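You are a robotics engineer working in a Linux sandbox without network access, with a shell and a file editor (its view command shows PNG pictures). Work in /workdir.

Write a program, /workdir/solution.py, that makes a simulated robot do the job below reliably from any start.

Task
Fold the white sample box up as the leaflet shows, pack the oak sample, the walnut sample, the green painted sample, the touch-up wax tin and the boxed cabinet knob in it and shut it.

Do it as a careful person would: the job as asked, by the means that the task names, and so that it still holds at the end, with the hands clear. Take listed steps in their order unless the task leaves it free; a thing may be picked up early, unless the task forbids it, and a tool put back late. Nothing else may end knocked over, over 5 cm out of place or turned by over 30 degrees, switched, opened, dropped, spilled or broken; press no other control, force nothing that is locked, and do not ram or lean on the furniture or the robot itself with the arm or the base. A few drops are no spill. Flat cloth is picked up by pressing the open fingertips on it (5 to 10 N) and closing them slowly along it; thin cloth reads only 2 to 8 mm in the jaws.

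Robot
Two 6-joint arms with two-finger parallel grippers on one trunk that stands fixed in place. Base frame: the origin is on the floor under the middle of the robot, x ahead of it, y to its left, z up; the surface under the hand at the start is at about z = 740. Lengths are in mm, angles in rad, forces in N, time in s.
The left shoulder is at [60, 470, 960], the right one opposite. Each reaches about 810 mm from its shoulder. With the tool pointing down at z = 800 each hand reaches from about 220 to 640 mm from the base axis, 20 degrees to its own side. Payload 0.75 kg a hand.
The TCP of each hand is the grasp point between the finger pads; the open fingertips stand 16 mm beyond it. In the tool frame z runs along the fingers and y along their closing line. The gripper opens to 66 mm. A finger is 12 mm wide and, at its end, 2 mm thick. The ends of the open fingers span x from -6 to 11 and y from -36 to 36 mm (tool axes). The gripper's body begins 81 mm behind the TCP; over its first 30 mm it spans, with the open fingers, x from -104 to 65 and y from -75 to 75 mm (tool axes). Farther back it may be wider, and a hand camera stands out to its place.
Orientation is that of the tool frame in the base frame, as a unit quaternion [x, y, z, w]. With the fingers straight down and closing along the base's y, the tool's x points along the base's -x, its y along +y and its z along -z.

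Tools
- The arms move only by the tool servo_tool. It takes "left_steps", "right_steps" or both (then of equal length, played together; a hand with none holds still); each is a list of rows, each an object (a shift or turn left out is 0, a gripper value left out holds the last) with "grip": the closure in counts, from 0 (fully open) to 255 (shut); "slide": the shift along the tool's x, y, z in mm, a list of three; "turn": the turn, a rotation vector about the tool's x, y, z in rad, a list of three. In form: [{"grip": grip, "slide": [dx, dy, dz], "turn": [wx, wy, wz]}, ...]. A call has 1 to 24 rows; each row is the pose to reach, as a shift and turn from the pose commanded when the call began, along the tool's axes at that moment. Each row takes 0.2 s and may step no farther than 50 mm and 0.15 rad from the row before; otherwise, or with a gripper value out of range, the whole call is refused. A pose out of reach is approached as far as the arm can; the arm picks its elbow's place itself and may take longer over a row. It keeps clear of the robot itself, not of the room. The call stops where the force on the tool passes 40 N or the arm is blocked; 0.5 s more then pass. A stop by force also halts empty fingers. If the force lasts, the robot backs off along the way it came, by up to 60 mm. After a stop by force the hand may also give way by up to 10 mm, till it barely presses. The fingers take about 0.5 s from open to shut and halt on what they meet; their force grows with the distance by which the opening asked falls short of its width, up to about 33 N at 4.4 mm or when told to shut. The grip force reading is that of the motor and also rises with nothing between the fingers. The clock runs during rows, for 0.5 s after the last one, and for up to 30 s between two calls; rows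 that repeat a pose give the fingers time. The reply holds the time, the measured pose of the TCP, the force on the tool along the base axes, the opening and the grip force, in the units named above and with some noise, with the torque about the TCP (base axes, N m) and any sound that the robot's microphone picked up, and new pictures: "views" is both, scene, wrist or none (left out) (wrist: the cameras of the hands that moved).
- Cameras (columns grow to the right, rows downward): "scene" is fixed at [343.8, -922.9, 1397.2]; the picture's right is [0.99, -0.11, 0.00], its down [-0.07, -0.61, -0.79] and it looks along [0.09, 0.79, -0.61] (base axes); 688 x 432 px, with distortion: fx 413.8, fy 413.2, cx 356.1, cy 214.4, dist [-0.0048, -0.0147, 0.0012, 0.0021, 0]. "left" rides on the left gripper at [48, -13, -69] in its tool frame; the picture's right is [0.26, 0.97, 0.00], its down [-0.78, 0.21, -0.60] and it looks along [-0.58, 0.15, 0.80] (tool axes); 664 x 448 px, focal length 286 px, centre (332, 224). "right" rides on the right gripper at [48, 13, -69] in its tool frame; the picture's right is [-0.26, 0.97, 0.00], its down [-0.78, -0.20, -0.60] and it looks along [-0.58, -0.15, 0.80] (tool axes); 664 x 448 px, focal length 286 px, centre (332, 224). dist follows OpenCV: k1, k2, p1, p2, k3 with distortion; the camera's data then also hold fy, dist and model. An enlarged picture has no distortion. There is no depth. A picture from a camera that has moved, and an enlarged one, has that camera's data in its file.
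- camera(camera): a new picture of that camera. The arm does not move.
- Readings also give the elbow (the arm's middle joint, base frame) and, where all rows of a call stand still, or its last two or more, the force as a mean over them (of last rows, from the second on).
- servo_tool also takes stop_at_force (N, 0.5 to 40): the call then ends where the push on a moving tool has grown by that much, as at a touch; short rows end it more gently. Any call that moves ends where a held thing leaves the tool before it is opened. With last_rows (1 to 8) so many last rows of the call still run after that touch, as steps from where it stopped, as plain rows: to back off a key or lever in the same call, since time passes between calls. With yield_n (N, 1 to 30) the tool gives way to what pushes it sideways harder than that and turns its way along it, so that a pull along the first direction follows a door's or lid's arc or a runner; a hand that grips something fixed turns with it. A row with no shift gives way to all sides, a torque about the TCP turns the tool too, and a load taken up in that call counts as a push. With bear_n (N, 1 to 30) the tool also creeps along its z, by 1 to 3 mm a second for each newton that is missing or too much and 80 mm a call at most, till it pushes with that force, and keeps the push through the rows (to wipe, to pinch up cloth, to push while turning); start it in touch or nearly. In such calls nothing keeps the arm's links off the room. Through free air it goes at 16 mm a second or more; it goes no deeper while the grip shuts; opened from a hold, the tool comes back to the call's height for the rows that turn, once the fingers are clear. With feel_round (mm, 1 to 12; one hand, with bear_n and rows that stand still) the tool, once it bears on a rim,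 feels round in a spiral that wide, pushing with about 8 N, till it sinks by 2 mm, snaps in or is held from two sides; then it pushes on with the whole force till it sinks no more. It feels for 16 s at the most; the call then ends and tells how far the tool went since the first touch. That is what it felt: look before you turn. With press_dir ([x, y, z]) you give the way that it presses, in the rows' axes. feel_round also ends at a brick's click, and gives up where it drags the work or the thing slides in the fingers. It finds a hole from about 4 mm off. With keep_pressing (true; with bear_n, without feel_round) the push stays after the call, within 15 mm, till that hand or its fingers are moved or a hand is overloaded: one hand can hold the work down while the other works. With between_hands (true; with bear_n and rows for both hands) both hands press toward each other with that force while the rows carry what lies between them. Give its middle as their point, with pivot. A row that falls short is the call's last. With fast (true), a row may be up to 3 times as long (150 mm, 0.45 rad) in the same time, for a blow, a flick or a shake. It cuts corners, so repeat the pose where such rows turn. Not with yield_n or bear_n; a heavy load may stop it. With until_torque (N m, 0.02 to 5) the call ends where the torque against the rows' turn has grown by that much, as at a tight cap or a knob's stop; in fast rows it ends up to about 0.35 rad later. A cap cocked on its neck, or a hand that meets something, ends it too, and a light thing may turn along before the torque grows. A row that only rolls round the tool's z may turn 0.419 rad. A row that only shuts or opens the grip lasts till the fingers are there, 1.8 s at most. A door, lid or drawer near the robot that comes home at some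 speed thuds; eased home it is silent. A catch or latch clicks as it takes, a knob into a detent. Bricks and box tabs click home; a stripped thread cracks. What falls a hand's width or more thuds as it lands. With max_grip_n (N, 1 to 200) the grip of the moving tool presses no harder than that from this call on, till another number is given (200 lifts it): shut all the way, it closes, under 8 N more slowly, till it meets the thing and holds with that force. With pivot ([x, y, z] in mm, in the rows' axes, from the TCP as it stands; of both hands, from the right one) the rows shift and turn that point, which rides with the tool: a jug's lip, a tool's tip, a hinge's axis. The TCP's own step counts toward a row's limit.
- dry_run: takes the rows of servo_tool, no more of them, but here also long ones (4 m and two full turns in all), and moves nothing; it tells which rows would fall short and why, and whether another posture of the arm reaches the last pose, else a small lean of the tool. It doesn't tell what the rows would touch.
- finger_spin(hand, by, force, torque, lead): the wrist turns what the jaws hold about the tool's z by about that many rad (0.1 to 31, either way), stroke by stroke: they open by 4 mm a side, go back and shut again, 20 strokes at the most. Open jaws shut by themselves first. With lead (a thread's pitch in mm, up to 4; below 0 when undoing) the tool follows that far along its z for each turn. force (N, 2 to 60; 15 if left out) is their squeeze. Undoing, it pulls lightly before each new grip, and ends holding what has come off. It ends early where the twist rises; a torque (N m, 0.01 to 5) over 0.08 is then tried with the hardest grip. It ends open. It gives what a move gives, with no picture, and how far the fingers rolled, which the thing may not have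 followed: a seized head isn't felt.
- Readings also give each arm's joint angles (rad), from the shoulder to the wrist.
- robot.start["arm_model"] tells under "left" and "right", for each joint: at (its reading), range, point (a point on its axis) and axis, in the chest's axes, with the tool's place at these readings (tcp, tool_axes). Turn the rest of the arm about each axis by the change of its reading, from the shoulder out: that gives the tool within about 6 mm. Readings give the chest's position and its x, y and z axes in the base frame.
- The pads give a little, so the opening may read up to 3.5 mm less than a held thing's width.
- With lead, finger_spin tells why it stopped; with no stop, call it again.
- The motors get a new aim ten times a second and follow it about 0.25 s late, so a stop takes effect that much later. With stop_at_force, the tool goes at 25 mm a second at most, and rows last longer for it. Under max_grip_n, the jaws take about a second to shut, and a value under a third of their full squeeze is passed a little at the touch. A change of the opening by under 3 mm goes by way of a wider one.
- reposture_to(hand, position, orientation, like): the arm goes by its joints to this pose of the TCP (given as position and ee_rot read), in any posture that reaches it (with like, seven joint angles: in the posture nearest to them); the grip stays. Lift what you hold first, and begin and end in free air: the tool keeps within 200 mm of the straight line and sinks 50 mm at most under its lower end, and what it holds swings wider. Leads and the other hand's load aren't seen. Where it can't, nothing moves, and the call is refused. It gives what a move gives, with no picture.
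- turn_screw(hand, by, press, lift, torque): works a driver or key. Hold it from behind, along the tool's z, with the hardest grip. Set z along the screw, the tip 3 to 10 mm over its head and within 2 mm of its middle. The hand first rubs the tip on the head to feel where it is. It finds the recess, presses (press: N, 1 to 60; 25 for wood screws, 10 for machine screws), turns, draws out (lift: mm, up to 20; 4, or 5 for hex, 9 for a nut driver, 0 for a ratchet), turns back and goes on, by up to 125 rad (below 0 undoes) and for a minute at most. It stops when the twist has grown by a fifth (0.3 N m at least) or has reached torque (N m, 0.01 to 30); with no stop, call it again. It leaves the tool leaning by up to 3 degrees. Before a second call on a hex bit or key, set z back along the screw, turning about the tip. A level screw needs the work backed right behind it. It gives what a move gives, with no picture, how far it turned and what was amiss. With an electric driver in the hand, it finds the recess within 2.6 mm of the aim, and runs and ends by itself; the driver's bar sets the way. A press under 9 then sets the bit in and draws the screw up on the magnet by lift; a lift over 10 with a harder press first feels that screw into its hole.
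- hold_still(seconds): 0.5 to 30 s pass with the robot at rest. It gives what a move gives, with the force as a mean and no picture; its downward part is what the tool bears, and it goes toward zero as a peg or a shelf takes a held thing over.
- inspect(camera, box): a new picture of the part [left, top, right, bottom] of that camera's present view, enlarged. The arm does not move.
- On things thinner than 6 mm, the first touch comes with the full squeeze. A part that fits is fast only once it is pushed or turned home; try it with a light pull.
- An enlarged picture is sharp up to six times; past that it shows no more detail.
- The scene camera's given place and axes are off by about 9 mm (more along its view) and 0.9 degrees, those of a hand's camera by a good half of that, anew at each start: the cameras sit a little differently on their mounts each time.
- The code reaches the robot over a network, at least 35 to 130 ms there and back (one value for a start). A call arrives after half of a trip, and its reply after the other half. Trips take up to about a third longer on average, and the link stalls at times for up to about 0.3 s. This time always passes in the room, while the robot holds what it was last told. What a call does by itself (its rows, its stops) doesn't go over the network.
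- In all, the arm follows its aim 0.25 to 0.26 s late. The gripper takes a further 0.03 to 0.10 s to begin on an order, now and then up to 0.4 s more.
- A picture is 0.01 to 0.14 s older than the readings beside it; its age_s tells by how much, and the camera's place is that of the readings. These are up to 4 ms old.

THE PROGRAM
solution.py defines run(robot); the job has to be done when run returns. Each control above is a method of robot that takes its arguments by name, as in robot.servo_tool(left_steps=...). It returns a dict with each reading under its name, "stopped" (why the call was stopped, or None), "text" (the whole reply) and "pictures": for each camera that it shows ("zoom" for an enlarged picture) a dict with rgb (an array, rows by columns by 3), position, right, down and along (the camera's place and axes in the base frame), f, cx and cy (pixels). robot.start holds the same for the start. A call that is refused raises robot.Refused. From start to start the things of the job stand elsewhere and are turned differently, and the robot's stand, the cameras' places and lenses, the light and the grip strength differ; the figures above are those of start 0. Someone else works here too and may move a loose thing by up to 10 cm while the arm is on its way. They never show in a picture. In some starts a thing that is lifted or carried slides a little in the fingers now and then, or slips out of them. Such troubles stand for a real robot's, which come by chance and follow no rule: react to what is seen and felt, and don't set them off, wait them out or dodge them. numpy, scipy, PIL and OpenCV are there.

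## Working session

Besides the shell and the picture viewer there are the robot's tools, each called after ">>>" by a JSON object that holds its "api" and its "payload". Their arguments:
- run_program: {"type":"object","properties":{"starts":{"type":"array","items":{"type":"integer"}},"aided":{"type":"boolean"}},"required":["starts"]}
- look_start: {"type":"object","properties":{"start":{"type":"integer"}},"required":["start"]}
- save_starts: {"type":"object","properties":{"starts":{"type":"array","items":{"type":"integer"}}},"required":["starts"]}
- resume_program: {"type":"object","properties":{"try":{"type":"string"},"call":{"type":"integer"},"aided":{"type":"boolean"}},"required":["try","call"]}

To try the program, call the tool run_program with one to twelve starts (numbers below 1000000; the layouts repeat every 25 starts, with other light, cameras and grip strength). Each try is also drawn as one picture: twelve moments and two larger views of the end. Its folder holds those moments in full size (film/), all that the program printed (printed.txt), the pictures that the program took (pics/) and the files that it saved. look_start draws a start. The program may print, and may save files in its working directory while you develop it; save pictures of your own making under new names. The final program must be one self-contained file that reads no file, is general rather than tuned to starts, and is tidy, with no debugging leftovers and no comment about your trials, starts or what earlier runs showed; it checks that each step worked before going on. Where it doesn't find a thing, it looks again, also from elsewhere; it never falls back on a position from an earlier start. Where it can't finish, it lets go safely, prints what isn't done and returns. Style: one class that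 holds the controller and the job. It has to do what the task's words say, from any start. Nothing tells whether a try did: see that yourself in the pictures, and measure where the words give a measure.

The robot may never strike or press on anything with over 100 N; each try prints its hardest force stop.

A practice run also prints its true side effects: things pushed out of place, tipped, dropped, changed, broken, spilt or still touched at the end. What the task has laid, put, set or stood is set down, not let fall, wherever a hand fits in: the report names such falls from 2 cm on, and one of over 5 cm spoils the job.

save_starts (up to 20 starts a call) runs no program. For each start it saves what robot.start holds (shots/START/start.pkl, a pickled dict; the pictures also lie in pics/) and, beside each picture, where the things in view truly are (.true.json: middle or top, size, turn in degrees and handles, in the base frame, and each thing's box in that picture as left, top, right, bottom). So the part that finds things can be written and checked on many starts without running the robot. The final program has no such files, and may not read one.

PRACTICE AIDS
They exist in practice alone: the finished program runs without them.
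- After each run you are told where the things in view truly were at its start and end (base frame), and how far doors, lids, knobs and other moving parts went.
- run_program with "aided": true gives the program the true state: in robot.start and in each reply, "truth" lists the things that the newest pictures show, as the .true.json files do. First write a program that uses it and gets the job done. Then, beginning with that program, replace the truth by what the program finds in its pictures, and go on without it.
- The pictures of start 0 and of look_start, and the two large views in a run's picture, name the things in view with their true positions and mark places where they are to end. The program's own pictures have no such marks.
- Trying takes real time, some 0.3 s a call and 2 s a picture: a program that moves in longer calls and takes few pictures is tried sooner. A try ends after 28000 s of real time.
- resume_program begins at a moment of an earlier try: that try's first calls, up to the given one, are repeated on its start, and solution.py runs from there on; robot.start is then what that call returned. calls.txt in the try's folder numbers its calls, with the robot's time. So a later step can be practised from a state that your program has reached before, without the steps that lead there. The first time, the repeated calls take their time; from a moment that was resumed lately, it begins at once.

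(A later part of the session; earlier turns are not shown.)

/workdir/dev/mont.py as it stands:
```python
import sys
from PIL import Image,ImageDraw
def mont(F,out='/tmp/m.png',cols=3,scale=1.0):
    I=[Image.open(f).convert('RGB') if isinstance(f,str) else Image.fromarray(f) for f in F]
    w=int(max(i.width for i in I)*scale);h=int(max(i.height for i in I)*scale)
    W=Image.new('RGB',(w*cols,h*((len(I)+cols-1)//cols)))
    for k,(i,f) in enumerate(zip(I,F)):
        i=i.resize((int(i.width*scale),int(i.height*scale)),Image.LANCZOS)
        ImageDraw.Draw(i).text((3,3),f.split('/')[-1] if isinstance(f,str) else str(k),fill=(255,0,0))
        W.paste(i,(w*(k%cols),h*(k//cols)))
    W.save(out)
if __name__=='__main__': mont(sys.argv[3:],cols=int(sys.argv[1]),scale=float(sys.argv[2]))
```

```bash
cd /workdir; ls; ls dev runs; cat dev/mk.sh; cat dev/p0_head.py
```

```text
dev
pics
runs
shots
solution.py
start0
dev:
blankposes.pkl
cal0.pkl
fake.py
kin.py
lib0.py
mk.sh
mont.py
p0_head.py
p1_motion.py
p7_cal.py
p8_dev.py
show.sh
vis0.py

runs:
003_start4
004_start0
005_start10
005_start13
006_start13
007_start13
008_start13
009_start13
010_start13
011_start13
012_start13
013_start13
014_start13
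015_start13
016_start13
017_start13
018_start13
019_start13
020_start13
021_start13
022_start13
023_start13
024_start13
025_start13
026_start13
027_start13
028_start13
#!/bin/bash
# dev build: parts + experiment on stdin;  mk.sh [run-number snap-number] embeds the saved state
cd /workdir; cat dev/p[0-8]*.py > solution.py
python3 - "$@" <<'P' >> solution.py
import sys,glob,pickle
if len(sys.argv)>2:
    d=sorted(glob.glob('runs/%s*'%sys.argv[1].zfill(3)))[0];S=pickle.load(open(d+'/states.pkl','rb'))[int(sys.argv[2])]
    print('STATE=%r'%S);print('resume',d,'call',pickle.loads(S)['calls'],file=sys.stderr)
else: print('STATE=None')
P
cat >> solution.py; python3 -c "import ast;ast.parse(open('solution.py').read())"
python3 dev/fake.py
"""Folds the flat sample box up, packs the five samples in it and shuts it."""
import cv2
import numpy as np
from scipy.spatial.transform import Rotation

HANDS = ("left", "right")
TABLE = 740.0
UP = np.array([0.0, 0.0, 1.0])

# Arm: shoulders, signs of the joint readings, ranges, servo stiffness (N m/rad), friction (rad).
SHOULDER = {"left": np.array([60.0, 470, 960]), "right": np.array([60.0, -470, 960])}
JOINT_SIGN = {"left": np.array([-1.0, 1, 1, -1, 1, -1]), "right": np.ones(6)}
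JOINT_LOW = np.array([-3.0, -1.78, 0.3, -3.0, -1.8, -3.0])
JOINT_HIGH = np.array([3.0, 1.2, 3.05, 3.0, 2.16, 3.0])
STIFFNESS = np.array([43.0, 265, 227, 78, 37, 10.4])
FRICTION = np.array([4.5, 11.0, 9.0, 3.5, 3.5, 6.0]) * 1e-3
TIP = np.array([2.5, 0.0, 16.0])


def unit(v):
    v = np.asarray(v, float)
    return v / np.linalg.norm(v)


def turn(vector):
    return cv2.Rodrigues(np.asarray(vector, float))[0]


def turn_of(matrix):
    return Rotation.from_matrix(matrix).as_rotvec()


def rot_y(a):
    c, s = np.cos(a), np.sin(a)
    return np.array([[c, 0, s], [0, 1, 0], [-s, 0, c]])


def rot_z(a):
    c, s = np.cos(a), np.sin(a)
    return np.array([[c, -s, 0], [s, c, 0], [0, 0, 1]])


def pose(rotation, position):
    result = np.eye(4)
    result[:3, :3], result[:3, 3] = rotation, position
    return result


def apply(transform, points):
    return np.asarray(points, float) @ transform[:3, :3].T + transform[:3, 3]


def blend(a, b, t):
    rotation = a[:3, :3] @ turn(t * turn_of(a[:3, :3].T @ b[:3, :3]))
    return pose(rotation, (1 - t) * a[:3, 3] + t * b[:3, 3])


def gap(a, b):
    """Distance and angle between two poses."""
    cosine = (np.sum(a[:3, :3] * b[:3, :3]) - 1) / 2
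    return np.linalg.norm(a[:3, 3] - b[:3, 3]), np.arccos(np.clip(cosine, -1, 1))


def chain(hand, q):
    """The ideal arm at joint angles q: the TCP's pose, a point on each axis, and the axes."""
    waist = rot_z(q[0])
    elbow = SHOULDER[hand] + waist @ rot_y(q[1]) @ [59.55, 0, 300]
    forearm = waist @ rot_y(q[1] + q[2]) @ rot_z(q[3])
    wrist = elbow + 300 * forearm[:, 2]
    tool = forearm @ rot_y(q[4]) @ rot_z(q[5])
    points = np.array([SHOULDER[hand], SHOULDER[hand], elbow, wrist, wrist, wrist])
    axes = np.array([UP, waist[:, 1], waist[:, 1], forearm[:, 2], forearm[:, 1], tool[:, 2]])
    return pose(tool, wrist + 199.7 * tool[:, 2]), points, axes


def postures(hand, tcp):
    """The ideal arm's joint angles that give this pose of the TCP."""
    wrist = tcp[:3, 3] - 199.7 * tcp[:3, 2] - SHOULDER[hand]
    upper, crook = np.hypot(59.55, 300), np.arctan2(59.55, 300)
    cosine = (wrist @ wrist - upper ** 2 - 300 ** 2) / (600 * upper)
    if abs(cosine) > 1:
        return []
    bend, waist = np.arccos(cosine), np.arctan2(wrist[1], wrist[0])
    shoulder = (np.arctan2(np.hypot(wrist[0], wrist[1]), wrist[2]) - crook
                - np.arctan2(300 * np.sin(bend), upper + 300 * cosine))
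    m = (rot_z(waist) @ rot_y(shoulder + bend + crook)).T @ tcp[:3, :3]
    return [np.array([waist, shoulder, bend + crook, np.arctan2(s * m[1, 2], s * m[0, 2]),
                      s * np.arccos(np.clip(m[2, 2], -1, 1)), np.arctan2(s * m[2, 1], -s * m[2, 0])])
            for s in (1, -1)]


class Unfinished(Exception):
    """A step of the job could not be done."""
```

```bash
cd /workdir; cat dev/p1_motion.py; cat dev/p7_cal.py; cat dev/p8_dev.py
```

```text
class BoxPacker:
    """The controller and the job."""

    def __init__(self, robot):
        self.robot, self.reading = robot, robot.start
        # Per arm: joint offsets, turn and shift of its base, turn and shift of its camera.
        self.errors = {hand: np.zeros(18) for hand in HANDS}
        # Per arm: how its true command differs from the record (6) and how its joints sag (4).
        self.lag = {hand: np.zeros(10) for hand in HANDS}
        self.lag_doubt = {hand: np.eye(10) * 0.01 ** 2 for hand in HANDS}
        self.aim, self.sent, self.lead, self.trim, self.push = {}, {}, {}, {}, {}
        self.opening = {hand: self.reading[hand + "_opening"] for hand in HANDS}
        for hand in HANDS:
            self.take_over(hand)
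        self.box = np.eye(4)

    # ------------------------------------------------------------------ arms

    def read_tcp(self, hand):
        return pose(Rotation.from_quat(self.reading[hand + "_ee_rot"]).as_matrix(),
                    self.reading[hand + "_position"])

    def read_joints(self, hand):
        """The joint readings, refined with the finer reading of the TCP's pose."""
        q = np.delete(self.reading[hand + "_joint angles"], 2) * JOINT_SIGN[hand]
        tcp, points, axes = chain(hand, q)
        read = self.read_tcp(hand)
        jacobian = np.hstack([np.cross(axes, tcp[:3, 3] - points) / 0.12, axes / 8e-4]).T
        miss = np.r_[(read[:3, 3] - tcp[:3, 3]) / 0.12, turn_of(read[:3, :3] @ tcp[:3, :3].T) / 8e-4]
        return q + np.linalg.solve(jacobian.T @ jacobian + np.eye(6) / 6e-4 ** 2, jacobian.T @ miss)

    def take_over(self, hand):
        """Begins the record of what the arm is told at the place where it is."""
        self.aim[hand] = self.read_joints(hand)
        self.sent[hand] = chain(hand, self.aim[hand])[0]
        self.lead[hand], self.trim[hand], self.push[hand] = np.zeros(6), np.zeros(6), np.zeros(3)
        model = self.lag_model(hand, self.aim[hand])
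        reset = np.eye(10)
        reset[:6] = np.hstack([np.zeros((6, 6)), -np.linalg.lstsq(model[:, :6], model[:, 6:], rcond=0.01)[0]])
        self.lag[hand] = reset @ self.lag[hand]
        self.lag_doubt[hand] = reset @ self.lag_doubt[hand] @ reset.T + np.diag([0.02] * 3 + [0.008] * 3 + [0] * 4) ** 2

    @staticmethod
    def lag_model(hand, q):
        """How each term of an arm's lag shows in its joints."""
        tcp, points, axes = chain(hand, q)
        jacobian = np.hstack([axes, np.cross(axes, [400, 0, 850] - points) / 1000]).T
        sag = np.cross(axes, apply(tcp, [0, 0, -110]) - points)[:, 2] / [1, 400, 300, 90, 90, 1]
        return np.hstack([np.linalg.solve(jacobian.T @ jacobian + 1e-4 * np.eye(6), jacobian.T), np.diag(sag)[:, 1:5]])

    def learn_lag(self, hand):
        """Updates the lag of an arm that rests in free air; returns the miss that this leaves unexplained."""
        model, doubt = self.lag_model(hand, self.aim[hand]), self.lag_doubt[hand]
        miss = self.aim[hand] - self.read_joints(hand)
        noise = (np.diag([2, 3, 3, 4, 4, 5]) ** 2 + model[:, 3:6] @ model[:, 3:6].T) * 1e-6
        gain = doubt @ model.T @ np.linalg.inv(model @ doubt @ model.T + noise)
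        step = gain @ (miss + self.trim[hand])
        self.lag[hand] += step
        self.lag_doubt[hand] = doubt - gain @ model @ doubt + np.diag([8] * 3 + [3] * 3 + [0] * 4) ** 2 * 1e-8
        return miss - model @ step

    @staticmethod
    def base_error(hand, errors):
        rotation = turn(errors[6:9])
        return pose(rotation, SHOULDER[hand] - rotation @ SHOULDER[hand] + errors[9:12])

    def tip_at(self, hand, q, errors=None):
        """The true pose of the point between the fingertips at the joint readings q."""
        errors = self.errors[hand] if errors is None else errors
        return self.base_error(hand, errors) @ chain(hand, q + errors[:6])[0] @ pose(np.eye(3), TIP)

    def tip(self, hand):
        return self.tip_at(hand, self.read_joints(hand))

    def solve(self, hand, tip, near=None):
        """The joint readings that put the fingertips at a pose, or None."""
        errors = self.errors[hand]
        tcp = np.linalg.inv(self.base_error(hand, errors)) @ tip @ pose(np.eye(3), -TIP)
        options = [(q - errors[:6] + np.pi) % (2 * np.pi) - np.pi for q in postures(hand, tcp)]
        if not options:
            return None
        q = options[0] if near is None else min(options, key=lambda q: np.abs(q - near).sum())
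        return q if np.all(q > JOINT_LOW) and np.all(q < JOINT_HIGH) else None

    def play(self, tracks, views="none", **options):
        """Plays rows of (joint angles, opening, force at the tip), leading each joint by its friction."""
        commands = {}
        for hand, track in tracks.items():
            commands[hand] = [(self.sent[hand], self.opening[hand])]
            for q, opening, force in track:
                self.lead[hand] = np.clip(self.lead[hand] + 6 * (q - self.aim[hand]), -FRICTION, FRICTION)
                tcp, points, axes = chain(hand, q)
                strain = np.cross(axes, apply(tcp, TIP) - points) @ force / 1000 / STIFFNESS
                ahead = self.lead[hand] + self.trim[hand] + self.lag_model(hand, q) @ self.lag[hand] + strain
                commands[hand].append((chain(hand, q + ahead)[0], opening))
                self.aim[hand], self.opening[hand], self.push[hand] = q, opening, force
        rows = []
        for i in range(1, len(commands[hand])):
            steps = [gap(c[i - 1][0], c[i][0]) for c in commands.values()]
            parts = 1 + int(max(max(length / 49, angle / 0.147) for length, angle in steps))
            rows += [{hand: (blend(c[i - 1][0], c[i][0], k / parts), c[i][1]) for hand, c in commands.items()}
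                     for k in range(1, parts + 1)]
        while rows:
            count = 1
            while count < min(24, len(rows)) and all(gap(self.sent[h], rows[count][h][0])[1] < 2.5 for h in tracks):
                count += 1
            batch, rows = rows[:count], rows[count:]
            steps = {}
            for hand in tracks:
                back = np.linalg.inv(self.sent[hand])
                steps[hand + "_steps"] = [
                    {"slide": (back @ tcp)[:3, 3].tolist(), "turn": turn_of((back @ tcp)[:3, :3]).tolist(),
                     "grip": int(np.clip(round(255 * (1 - opening / 66)), 0, 255))}
                    for tcp, opening in (row[hand] for row in batch)]
                self.sent[hand] = batch[-1][hand][0]
            self.reading = self.robot.servo_tool(views="none" if rows else views, **steps, **options)
            if self.reading["stopped"]:
                print("STOPPED", self.reading["stopped"])
                for hand in HANDS:
                    self.take_over(hand)
                return False
        return True

    def move(self, ways, speed=60, **options):
        """Takes the fingertips along straight lines through points of (pose, opening, force)."""
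        state = {h: (self.tip_at(h, self.aim[h]), self.push[h]) for h in ways}
        tracks = {hand: [] for hand in ways}
        for goals in zip(*ways.values()):
            goals = dict(zip(ways, goals))
            length, angle = np.max([gap(state[hand][0], goal[0]) for hand, goal in goals.items()], axis=0)
            count = max(1, round(length / speed / 0.2), round(angle / min(0.12, speed / 600)))
            for hand, (tip, opening, force) in goals.items():
                for t in np.arange(1, count + 1) / count:
                    near = tracks[hand][-1][0] if tracks[hand] else self.aim[hand]
                    q = self.solve(hand, blend(state[hand][0], tip, t), near)
                    if q is None:
                        raise Unfinished(f"the {hand} hand cannot reach {tip[:3, 3].round()}")
                    tracks[hand].append((q, opening, (1 - t) * state[hand][1] + t * force))
                state[hand] = (tip, force)
        return self.play(tracks, **options)

    def swing(self, goals, **options):
        """Takes the hands by their joints to points of (pose, opening, force), in free air."""
        ends = {hand: self.solve(hand, goal[0]) for hand, goal in goals.items()}
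        if any(q is None for q in ends.values()):
            raise Unfinished("a hand cannot reach")
        count = 2
        for hand, q in ends.items():
            tips = [self.tip_at(hand, p) for p in np.linspace(self.aim[hand], q, 9)]
            length, angle = 8 * np.max([gap(a, b) for a, b in zip(tips, tips[1:])], axis=0)
            count = max(count, int(length / 42) + 1, int(angle / 0.135) + 1)
        shares = np.r_[np.arange(1, count) / count, 1 - 0.25 / count, 1]
        for hand in goals:
            self.trim[hand] = np.zeros(6)
        done = self.play({hand: [(self.aim[hand] + t * (q - self.aim[hand]), goals[hand][1], np.zeros(3))
                                 for t in shares] for hand, q in ends.items()}, **options)
        for hand in goals if done else ():
            self.learn_lag(hand)
        return done

    def settle(self, hand, within=0.8):
        """Brings a hand that is in free air to its aim."""
        for _ in range(4):
            length, angle = gap(self.tip(hand), self.tip_at(hand, self.aim[hand]))
            if length < within and angle < within / 130:
                break
            miss = self.aim[hand] - self.read_joints(hand)
            astray = np.abs(miss) > [8e-4, 8e-4, 1e-3, 2e-3, 2e-3, 4e-3]
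            lead = np.where(astray, np.sign(miss) * FRICTION, self.lead[hand])
            rest = self.learn_lag(hand) * astray * np.where(lead == self.lead[hand], 0.8, 0.3)
            self.trim[hand], self.lead[hand] = self.trim[hand] + np.clip(rest, -0.008, 0.008), lead
            self.play({hand: [(self.aim[hand], self.opening[hand], self.push[hand])]})

    def at(self, place, fingers, across, opening=0.0, force=(0, 0, 0)):
        """A point of a way, from the box's frame: the tip's place, the tool's z and y, opening, force."""
        z = unit(fingers)
        x = unit(np.cross(across, z))
        return self.box @ pose(np.array([x, np.cross(z, x), z]).T, place), opening, self.box[:3, :3] @ force


CAL0={(13, 'right'): [0.00184, 0.0098, -0.0023, -0.00463, -0.01573, 0.06661, 0.00189, -0.00734, 2e-05, -2.9819, 0.19611, -1.17021, -0.00522, 0.00705, 0.00094, 3.67505, 0.977, 2.36639], (13, 'left'): [0.03801, 0.00487, -0.00498, -0.10304, 0.01657, -0.00862, -0.00453, -0.00507, 0.00021, 0.85158, 3.63844, -0.10922, -0.00564, -0.00584, -0.00033, 2.60445, 0.87476, -2.92823], (10, 'right'): [-0.01754, -0.00387, 0.00124, 0.05318, -0.01042, -0.01746, 0.0033, 0.0037, -0.00014, -1.8816, -2.49943, -1.78475, 0.00176, 0.00181, -0.00058, 1.78001, 1.60231, 4.06504], (10, 'left'): [0.00226, 8e-05, 0.01124, -0.00295, -0.01718, 0.05411, 0.0046, -0.00435, 2e-05, -0.25171, -0.75812, 2.70937, -0.00019, 0.003, 0.00094, -5.41045, 0.74057, 7.24466], (0, 'right'): [0.00787, -0.00359, 0.00431, -0.02876, 0.00612, -0.09795, -0.00301, 0.00156, 7e-05, 2.38648, 1.34664, -0.38686, 0.00145, 0.00112, -0.001, 5.11487, 3.7308, -2.30591]}

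import pickle, json, os, time
np.set_printoptions(precision=1, suppress=True, linewidth=200)
SHORT={'left side':'LS','right side':'RS','left front ear':'LFE','right front ear':'RFE','left back ear':'LBE','right back ear':'RBE','front wall':'FW','wall top':'WT','inner wall':'IW','back wall':'BW','lid':'LID','left lid wing':'LW','right lid wing':'RW','lid flap':'FLAP'}
import re
LOG=[];SEEN=set()
class Counting:
    def __init__(self,robot): self._r=robot;self.start=robot.start;self.Refused=robot.Refused;self.calls=0
    def __getattr__(self,k):
        def f(**a):
            r=getattr(self._r,k)(**a);self.calls+=1;return r
        return f
class Dev(BoxPacker):
    def __init__(self,robot):
        super().__init__(Counting(robot));self.out=open('notes.txt','w');self.n=0;self.truth={};self.scene=None;self.states={}
        if STATE:
            d=pickle.loads(STATE);self.robot.calls=d.pop('calls');self.__dict__.update(d)
    def save(self):
        d={k:v for k,v in self.__dict__.items() if k not in('robot','out','states','reading')};d['calls']=self.robot.calls
        self.states[self.n]=pickle.dumps(d);pickle.dump(self.states,open('states.pkl','wb'));pickle.dump(LOG,open('log.pkl','wb'))
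    def play(s,tracks,**k):
        ok=super().play(tracks,**k)
        x=' '.join(l for l in s.reading['text'].splitlines() if not l.startswith(('left_','right_','time_s','chest')));x=re.sub(r'all \d+ rows|\d+ rows?','N',x)
        if x not in SEEN or not ok: s.note('TEXT',x[:400]);SEEN.add(x)
        if ok:
            for h in HANDS: LOG.append((h,min(postures(h,s.sent[h]) or [s.aim[h]],key=lambda q:abs(q-s.aim[h]).sum()),s.read_joints(h),s.aim[h],s.reading[h+'_ft_force'],s.reading[h+'_torque'],s.push[h],h in tracks))
        return ok
    def cal13(s):
        for h in HANDS: s.errors[h]=np.array(CAL0[13,h])
        s.errors['left'][11]-=1.3;s.errors['right'][11]+=1
        s.box=pose(rot_z(0),[401.9,-25.7,740])
    def ang(s,k): return next((s.truth[n]['now'] for n,a in SHORT.items() if a==k and n in s.truth),None)
    def note(self,*a): print(*a,file=self.out,flush=True)
    def local(self,h): return apply(np.linalg.inv(self.box),self.tip(h)[:3,3])
    def snap(self,tag,centre=(0,0,40),size=190,update=False,quiet=False):
        if self.scene is None: self.scene={k:v for k,v in (self.robot.start['pictures'].get('scene') or self.robot.camera(camera='scene')['pictures']['scene']).items() if k!='rgb'}
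        sc=self.scene;c=apply(self.box,centre)-sc['position'];z=c@sc['along'];u=c@sc['right']/z*sc['f']+sc['cx'];v=c@sc['down']/z*sc['f']+sc['cy'];w=size/z*sc['f']
        r=self.robot.inspect(camera='scene',box=[int(max(0,u-w)),int(max(0,v-w)),int(min(688,u+w)),int(min(432,v+w))])
        self.n+=1;cv2.imwrite('s%03d_%s.jpg'%(self.n,tag.replace(' ','_')),r['pictures']['zoom']['rgb'][...,::-1])
        T={t['name'].replace('white sample box','').strip():t for t in r.get('truth',[])};self.truth=T
        b=T.get('',{})
        if not quiet: self.note(self.n,tag,'t%.0f'%self.reading['time_s'],'L',self.local('left'),self.reading['left_opening'],'R',self.local('right'),self.reading['right_opening'],'|',str([b.get('centre'),b.get('yaw'),b.get('tilt')]).replace('.0',''),' '.join('%s%d'%(s,T[k]['now']) for k,s in SHORT.items() if k in T and abs(T[k]['now'])>=1))
        if update and '' in T: self.true_box()
        self.save()
    def true_box(self):
        T=self.truth;M={'left side':(-111.5,0),'right side':(111.5,0),'front wall':(0,-91.5),'back wall':(0,91.5)}
        X=np.array([(0,0)]+[M[k] for k in M if k in T]);Y=np.array([T['']['centre'][:2]]+[T[k]['pivot'][:2] for k in M if k in T])
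        x=X-X.mean(0);y=Y-Y.mean(0);a=np.radians(T['']['yaw'])
        a=np.arctan2((x[:,0]*y[:,1]-x[:,1]*y[:,0]).sum()+4000*np.sin(a),(x*y).sum()+4000*np.cos(a))
        self.box=pose(rot_z(a),[*(Y.mean(0)-rot_z(a)[:2,:2]@X.mean(0)),TABLE])
def lean(du,dv): return unit([np.tan(np.radians(du)),np.tan(np.radians(dv)),-1])
def off(pt,x=0,y=0,z=0): return (pt[0]@pose(np.eye(3),[-x,-y,-z]),)+tuple(pt[1:])
def drag(s,B,f=5,mu=.6,n=3):
    P={'right':(-30,-50),'left':(-30,200)}
    for k in range(n):
        d,a=gap(s.box,B)
        if d<4 and a<.02: break
        pt=lambda h,z,F=(0,0,0):s.at((*P[h],z),lean(0,0),(0,1,0),10,F)
        s.move({h:[pt(h,15),pt(h,3),pt(h,3,(0,0,-f))] for h in HANDS})
        F={h:B[:3,:3].T@(unit(apply(B,(*P[h],0))-apply(s.box,(*P[h],0)))*mu*f-UP*f) for h in HANDS}
        w={h:[pt(h,3,F[h])] for h in HANDS};s.box=B
        s.move({h:w[h]+[pt(h,3,F[h]),pt(h,3,F[h]),pt(h,3),pt(h,20)] for h in HANDS},speed=40);s.snap('drag',update=True)
def cs(a): return np.cos(np.radians(a)),np.sin(np.radians(a))
def piv(s,H,d,sign,a,span,o,f=0,dz=0,inset=3,pitch=(0,0)):
    c,n=cs(a);d=np.array([*d,0.]);e=d*c+UP*n;p=np.tan(np.radians([*pitch,0]))
    return s.at(np.array([*H,3+dz+5*np.linalg.norm(p)])-inset*d+e*span/2,d*n-UP*c+p,sign*e,o,(0,0,-f))
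def pry(s,h,H,d,sign,w=55,pitch=(0,0),grip=12,inset=3,a0=-2.3,f=17,tops=(25,42)):
    P=lambda *a,**k:piv(s,H,d,sign,*a,pitch=pitch,inset=inset,**k);C=((*H,30),130);W=w+inset;O=min(66,W+8);S=W-18
    s.swing({h:P(a0,O,O,dz=75)})
    s.move({h:[P(a0,O,O,dz=8)]},max_grip_n=grip);s.settle(h)
    for a,top in zip((a0,-1),tops):
        s.move({h:[P(a,O,O),P(a,O,O,4),P(a,O,O,10)]+[P(a,W,S,10)]*3+[P(a,W,S,f)]*3+[P(b,W-b/12,S,f) for b in np.linspace(a+3,top,4)]},speed=40);s.snap('piv',*C)
        s.move({h:[P(top,W-3,S,0),P(top,W-3,S,0,dz=1)]+[P(top,O,O,0,dz=3)]*4+[P(0,O,O,0,dz=4)]});s.snap('rel',*C,update=True)
def push(s,h,H,d,sign,w=55,top=150,pitch=(0,0),F=4,o=66):
    D=np.array([*d,0.]);p=np.tan(np.radians([*pitch,0]));C=((*H,30),130);r=w-12
    Q=lambda x,z,f=(0,0,0):s.at(np.array([*H,z+5*np.linalg.norm(p)])+D*(x-o/2),p-UP,sign*D,o,f)
    def A(a,f=0):
        c,n=cs(a);return Q(r*c+1.5*n,1.5+r*n-1.5*c,(UP*c-D*n)*f)
    k=w/55
    s.move({h:[Q(w+6,4),Q(52*k,4),Q(44*k,20*k),Q(36*k,29*k),Q(25*k,37*k)]+[A(a,F) for a in np.linspace(75,top,6)]},speed=40);s.snap('p%d'%top,*C)
    s.move({h:[A(a) for a in np.linspace(top,70,5)]+[Q(25,45),Q(30,80)]},speed=80);s.snap('rel',*C,update=True)
def support(R,n,depth,o=0):
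    b=depth/-R[2,2]
    return max(np.array([(x*(5+.3*k),y*(o/2+2+.33*k),-k) for k in(0,b) for x in(1,-1) for y in(1,-1)])@R.T@n)
def ear(s,h,su,sv,sign,pitch,top=160,z=9,r=48,o=40):
    C=((su*100,sv*88,30),110)
    def E(e,z=z,r=r):
        c,n=cs(e);N=np.array([-su*c,-sv*n,0])
        return s.at(np.array([su*(112-o/2),sv*88.2,z])+r*np.array([-su*n,sv*c,0])-N*(1.5+5*abs(n)),lean(0,pitch),(sign,0,0),o)
    s.swing({h:E(-30,80)});s.move({h:[E(-30)]+[E(e) for e in np.linspace(-30,45,4)]},speed=60);s.snap('ear45',*C)
    s.move({h:[E(e) for e in np.linspace(60,100,3)]},speed=60);s.snap('ear100',*C)
    s.move({h:[E(e) for e in np.linspace(115,top,4)]},speed=60);s.snap('ear',*C)
    s.move({h:[E(e) for e in np.linspace(top,65,6)]+[E(65,80)]},speed=80);s.snap('rel',*C,update=True)
def hold(s,h,P,ln,ac,f=20):
    L=lambda z,f=0:s.at((*P,z),lean(*ln),ac,4,(0,0,-f))
    s.swing({h:L(80)});s.move({h:[L(15),L(5),L(5,f)]})
def lift(s,h,z=80):
    T=s.tip_at(h,s.aim[h]);s.move({h:[(T,s.opening[h],np.zeros(3)),(pose(T[:3,:3],[*T[:2,3],TABLE+z]),s.opening[h],np.zeros(3))]},speed=100)
```

```bash
cd /workdir; cat dev/fake.py; cat dev/vis0.py; cat dev/show.sh; ls /tmp/*.py
```

```text
# kinematic stand-in: checks reach, slab clearance and hand-hand distance
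import sys,pickle,runpy,os,numpy as np,traceback
from scipy.spatial.transform import Rotation
from scipy.spatial.distance import cdist
os.makedirs('/tmp/fk',exist_ok=True);os.chdir('/tmp/fk')
G=runpy.run_path('/workdir/solution.py');globals().update({k:G[k] for k in 'HANDS chain postures pose turn JOINT_SIGN apply'.split()})
def hull(o):
    P=[]
    for z,(x0,x1),t in((16,(-3,8),2),(-10,(-10,15),12),(-45,(-22,28),24)):
        P+=[(x,s*(o/2+k),z) for x in(x0,x1) for s in(1,-1) for k in(0,t)]
    P+=[(x,y,z) for x in(-30,0,30) for y in(-75,-40,0,40,75) for z in(-81,-110)]
    P+=[(x,y,z) for x in(-104,-70,65) for y in(-22,22) for z in(-75,-110)]
    P+=[(x,y,z) for x in(-35,35) for y in(-35,35) for z in(-140,-170,-200,-225)]
    return np.array(P,float)
class Robot:
    class Refused(Exception): pass
    def __init__(s,n):
        s.start=pickle.load(open('/workdir/shots/%d/start.pkl'%n,'rb'));s.r=dict(s.start);s.n=0;s.q={};s.o={}
        for h in HANDS: s.q[h]=np.delete(s.r[h+'_joint angles'],2)*JOINT_SIGN[h];s.o[h]=66
        s.T={h:chain(h,s.q[h])[0] for h in HANDS}
        if G.get('STATE'):
            d=pickle.loads(G['STATE']);s.T=dict(d['sent']);s.q=dict(d['aim']);s.o=dict(d['opening'])
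    def servo_tool(s,**a):
        s.n+=1;near=1e9;slab=1e9;low=1e9
        for i in range(len(a.get('left_steps') or a['right_steps'])):
            if i==0: T0=dict(s.T)
            P={}
            for h in HANDS:
                if h+'_steps' in a:
                    r=a[h+'_steps'][i];s.T[h]=T0[h]@pose(turn(r['turn']),r['slide']);s.o[h]=66*(1-r['grip']/255)
                    Q=postures(h,s.T[h])
                    if Q: s.q[h]=min(Q,key=lambda q:abs(q-s.q[h]).sum())
                    else: print('call',s.n,h,'command out of reach')
                P[h]=apply(s.T[h],hull(s.o[h]));slab=min(slab,np.maximum(P[h][:,0]-185,P[h][:,2]-833).min());low=min(low,P[h][16:,2].min()-740)
            near=min(near,cdist(*P.values()).min())
        if near<25 or slab<8 or low<5: print('call',s.n,'after snap',s.__dict__.get('k',0),'hands %.0f slab %.0f low %.0f'%(near,slab,low))
        return s.read()
    def read(s,**a):
        for h in HANDS:
            s.r[h+'_position']=s.T[h][:3,3];s.r[h+'_ee_rot']=Rotation.from_matrix(s.T[h][:3,:3]).as_quat();s.r[h+'_joint angles']=np.insert(s.q[h]*JOINT_SIGN[h],2,0);s.r[h+'_opening']=s.o[h]+(17 if 28<s.o[h]<46 else 0)
        s.r['stopped']=None;s.r['text']='';return dict(s.r)
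    hold_still=camera=read
    def inspect(s,**a): s.k=s.__dict__.get('k',0)+1;return {'pictures':{'zoom':{'rgb':np.zeros((9,9,3),'u1')}}}
try: G['run'](Robot(int(os.environ.get('S',13))));print('fake ok')
except Exception: print(''.join(traceback.format_exc().splitlines(True)[-9:]))
exec(open('/workdir/dev/lib0.py').read());exec(open('/workdir/dev/kin.py').read())
import cv2,sys
sys.path.insert(0,'/workdir/dev')
from mont import mont
HALF=np.array([(0,-206),(44,-206),(46,-209.3),(77,-209.3),(79,-206),(105.5,-206),(109,-153.5),(109,-146.5),(113,-146.5),(113,-91.5),(114.5,-91.5),(114.5,-148),(154.5,-148),(164.5,-128),(164.5,-90),(166.5,-90),(166.5,90),(164.5,90),(164.5,128),(154.5,148),(114.5,148),(114.5,90),(111.5,90),(111.5,146.5),(108.5,146.5),(108.5,152),(120,157),(131,167),(141,181),(154.5,207),(154.5,297),(108.5,314.5),(108.5,320),(102.5,321),(91,368),(0,368)],float)
SLOT=np.array([(43,-87.2),(43,-82),(80,-82),(80,-87.2)],float)
def outline(half=HALF,slot=SLOT,step=5):
    P=[];N=[];I=[];F=[]
    segs=[(half[i],half[i+1]) for i in range(len(half)-1)]+[(slot[i],slot[(i+1)%4]) for i in range(4)]
    for k,(a,b) in enumerate(segs):
        L=np.linalg.norm(b-a)
        if L<4.5: continue
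        n=max(1,int(L/step));d=(b-a)/L
        for t in (np.arange(n)+.5)/n:
            for s in(1,-1):
                p=a+(b-a)*t;P.append([s*p[0],p[1],3]);N.append([s*d[1],-d[0],0]);I.append(k);F.append(t)
    return np.array(P),np.array(N),np.array(I),np.array(F)
def camT(p): 
    R=np.array([p['right'],p['down'],p['along']]).T;u,_,v=np.linalg.svd(R);return T_(u@v,p['position'])
def proj(C,p,X):
    Y=(X-C[:3,3])@C[:3,:3];z=np.maximum(Y[...,2],1)
    return np.stack([Y[...,0]/z*p['f']+p['cx']-.5,Y[...,1]/z*p['f']+p['cy']-.5],-1)
def samp(im,xy): return cv2.remap(im,xy[...,0].astype('f4'),xy[...,1].astype('f4'),cv2.INTER_LINEAR,borderMode=cv2.BORDER_REPLICATE)
def edges(p,C,X,N,mask,rng):
    im=p['rgb'].astype('f4');H,W=mask.shape
    x=proj(C,p,X);t=proj(C,p,X+np.cross(N,[0,0,1]))-x;o=proj(C,p,X+N)-x
    n=np.stack([t[:,1],-t[:,0]],-1);n/=np.linalg.norm(n,axis=1,keepdims=True)+1e-9;n*=np.sign((n*o).sum(1))[:,None]
    s=np.arange(-rng-3,rng+3.01,.5);xy=x[:,None]+n[:,None]*s[None,:,None]
    tt=np.stack([n[:,1],-n[:,0]],-1)[:,None]
    v=sum(samp(im,xy+k*tt) for k in(-1.5,0,1.5))/3
    bad=(samp(mask.astype('f4'),xy)>0)|(xy[...,0]<1)|(xy[...,0]>W-2)|(xy[...,1]<1)|(xy[...,1]>H-2)
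    B=v[...,2]+8;ratio=B/(v[...,0]+8)
    g=(B[:,4:-8]-B[:,8:-4])/B[:,1:-11]
    ok=(ratio[:,:-12]>.72)&~bad[:,:-12]&~bad[:,12:]&(B[:,1:-11]>60)
    sc=np.where(ok,np.minimum(g,1),0)*(1-.4*np.abs(s[6:-6])/rng)
    k=np.clip(sc.argmax(1),1,sc.shape[1]-2);i=np.arange(len(X))
    d=(B[:,5:-7]-B[:,7:-5])
    for _ in range(3):
        k=np.clip(k+np.stack([d[i,k-1],d[i,k],d[i,k+1]]).argmax(0)-1,1,sc.shape[1]-2)
    a,b,c=d[i,k-1],d[i,k],d[i,k+1];off=s[6:-6][k]+.5*np.clip((a-c)/(2*(a-2*b+c)-1e-6),-1,1)
    good=(sc.max(1)>.2)&~bad[:,len(s)//2]&((X-C[:3,3])@C[:3,2]>20)
    return good,x+n*off[:,None],n
def pert(C,d,c): 
    R=rv(d[:3]);return T_(R@C[:3,:3],R@(C[:3,3]-c)+c+d[3:])
def fitcam(p,C0,c,X,N,mask):
    d=np.zeros(6);sig=np.array([.06]*3+[8]*3)
    for rng in(35,35,25,25,15,15,8,8,4,3,3):
        good,y,n=edges(p,pert(C0,d,c),X,N,mask,rng)
        f=lambda d:((proj(pert(C0,d,c),p,X[good])-y[good])*n[good]).sum(1)
        for it in range(4):
            r=f(d);J=np.stack([(f(d+np.eye(6)[k]*sig*1e-3)-r)*1e3 for k in range(6)],1)
            s=rng/6;w=1/(1+(r/s)**2)/s**2/3
            A=J.T@(J*w[:,None])+np.eye(6)
            d=d-sig*np.linalg.solve(A,J.T@(w*r)+d/sig)
    return d,np.sqrt(np.diag(np.linalg.inv(A)))*sig,good,y,n,f(d)
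def blankT(s):
    c,a=pickle.load(open('/workdir/dev/blankposes.pkl','rb'))[s%25];return T_(Rz(a),[*c,740])
def measT(r,h): return T_(Rot.from_quat(r[h+'_ee_rot']).as_matrix(),r[h+'_position'])
#!/bin/bash
# show.sh cols scale [glob]
cd /workdir; d=${D:-$(ls -d runs/* | tail -1)}; [ -z "$Q" ] && cat $d/notes.txt; python3 dev/mont.py ${1:-4} ${2:-0.6} $(eval ls $d/${3:-s*.jpg})
/tmp/a.py
/tmp/b.py
/tmp/c.py
/tmp/d.py
/tmp/e.py
/tmp/k.py
/tmp/k2.py
```

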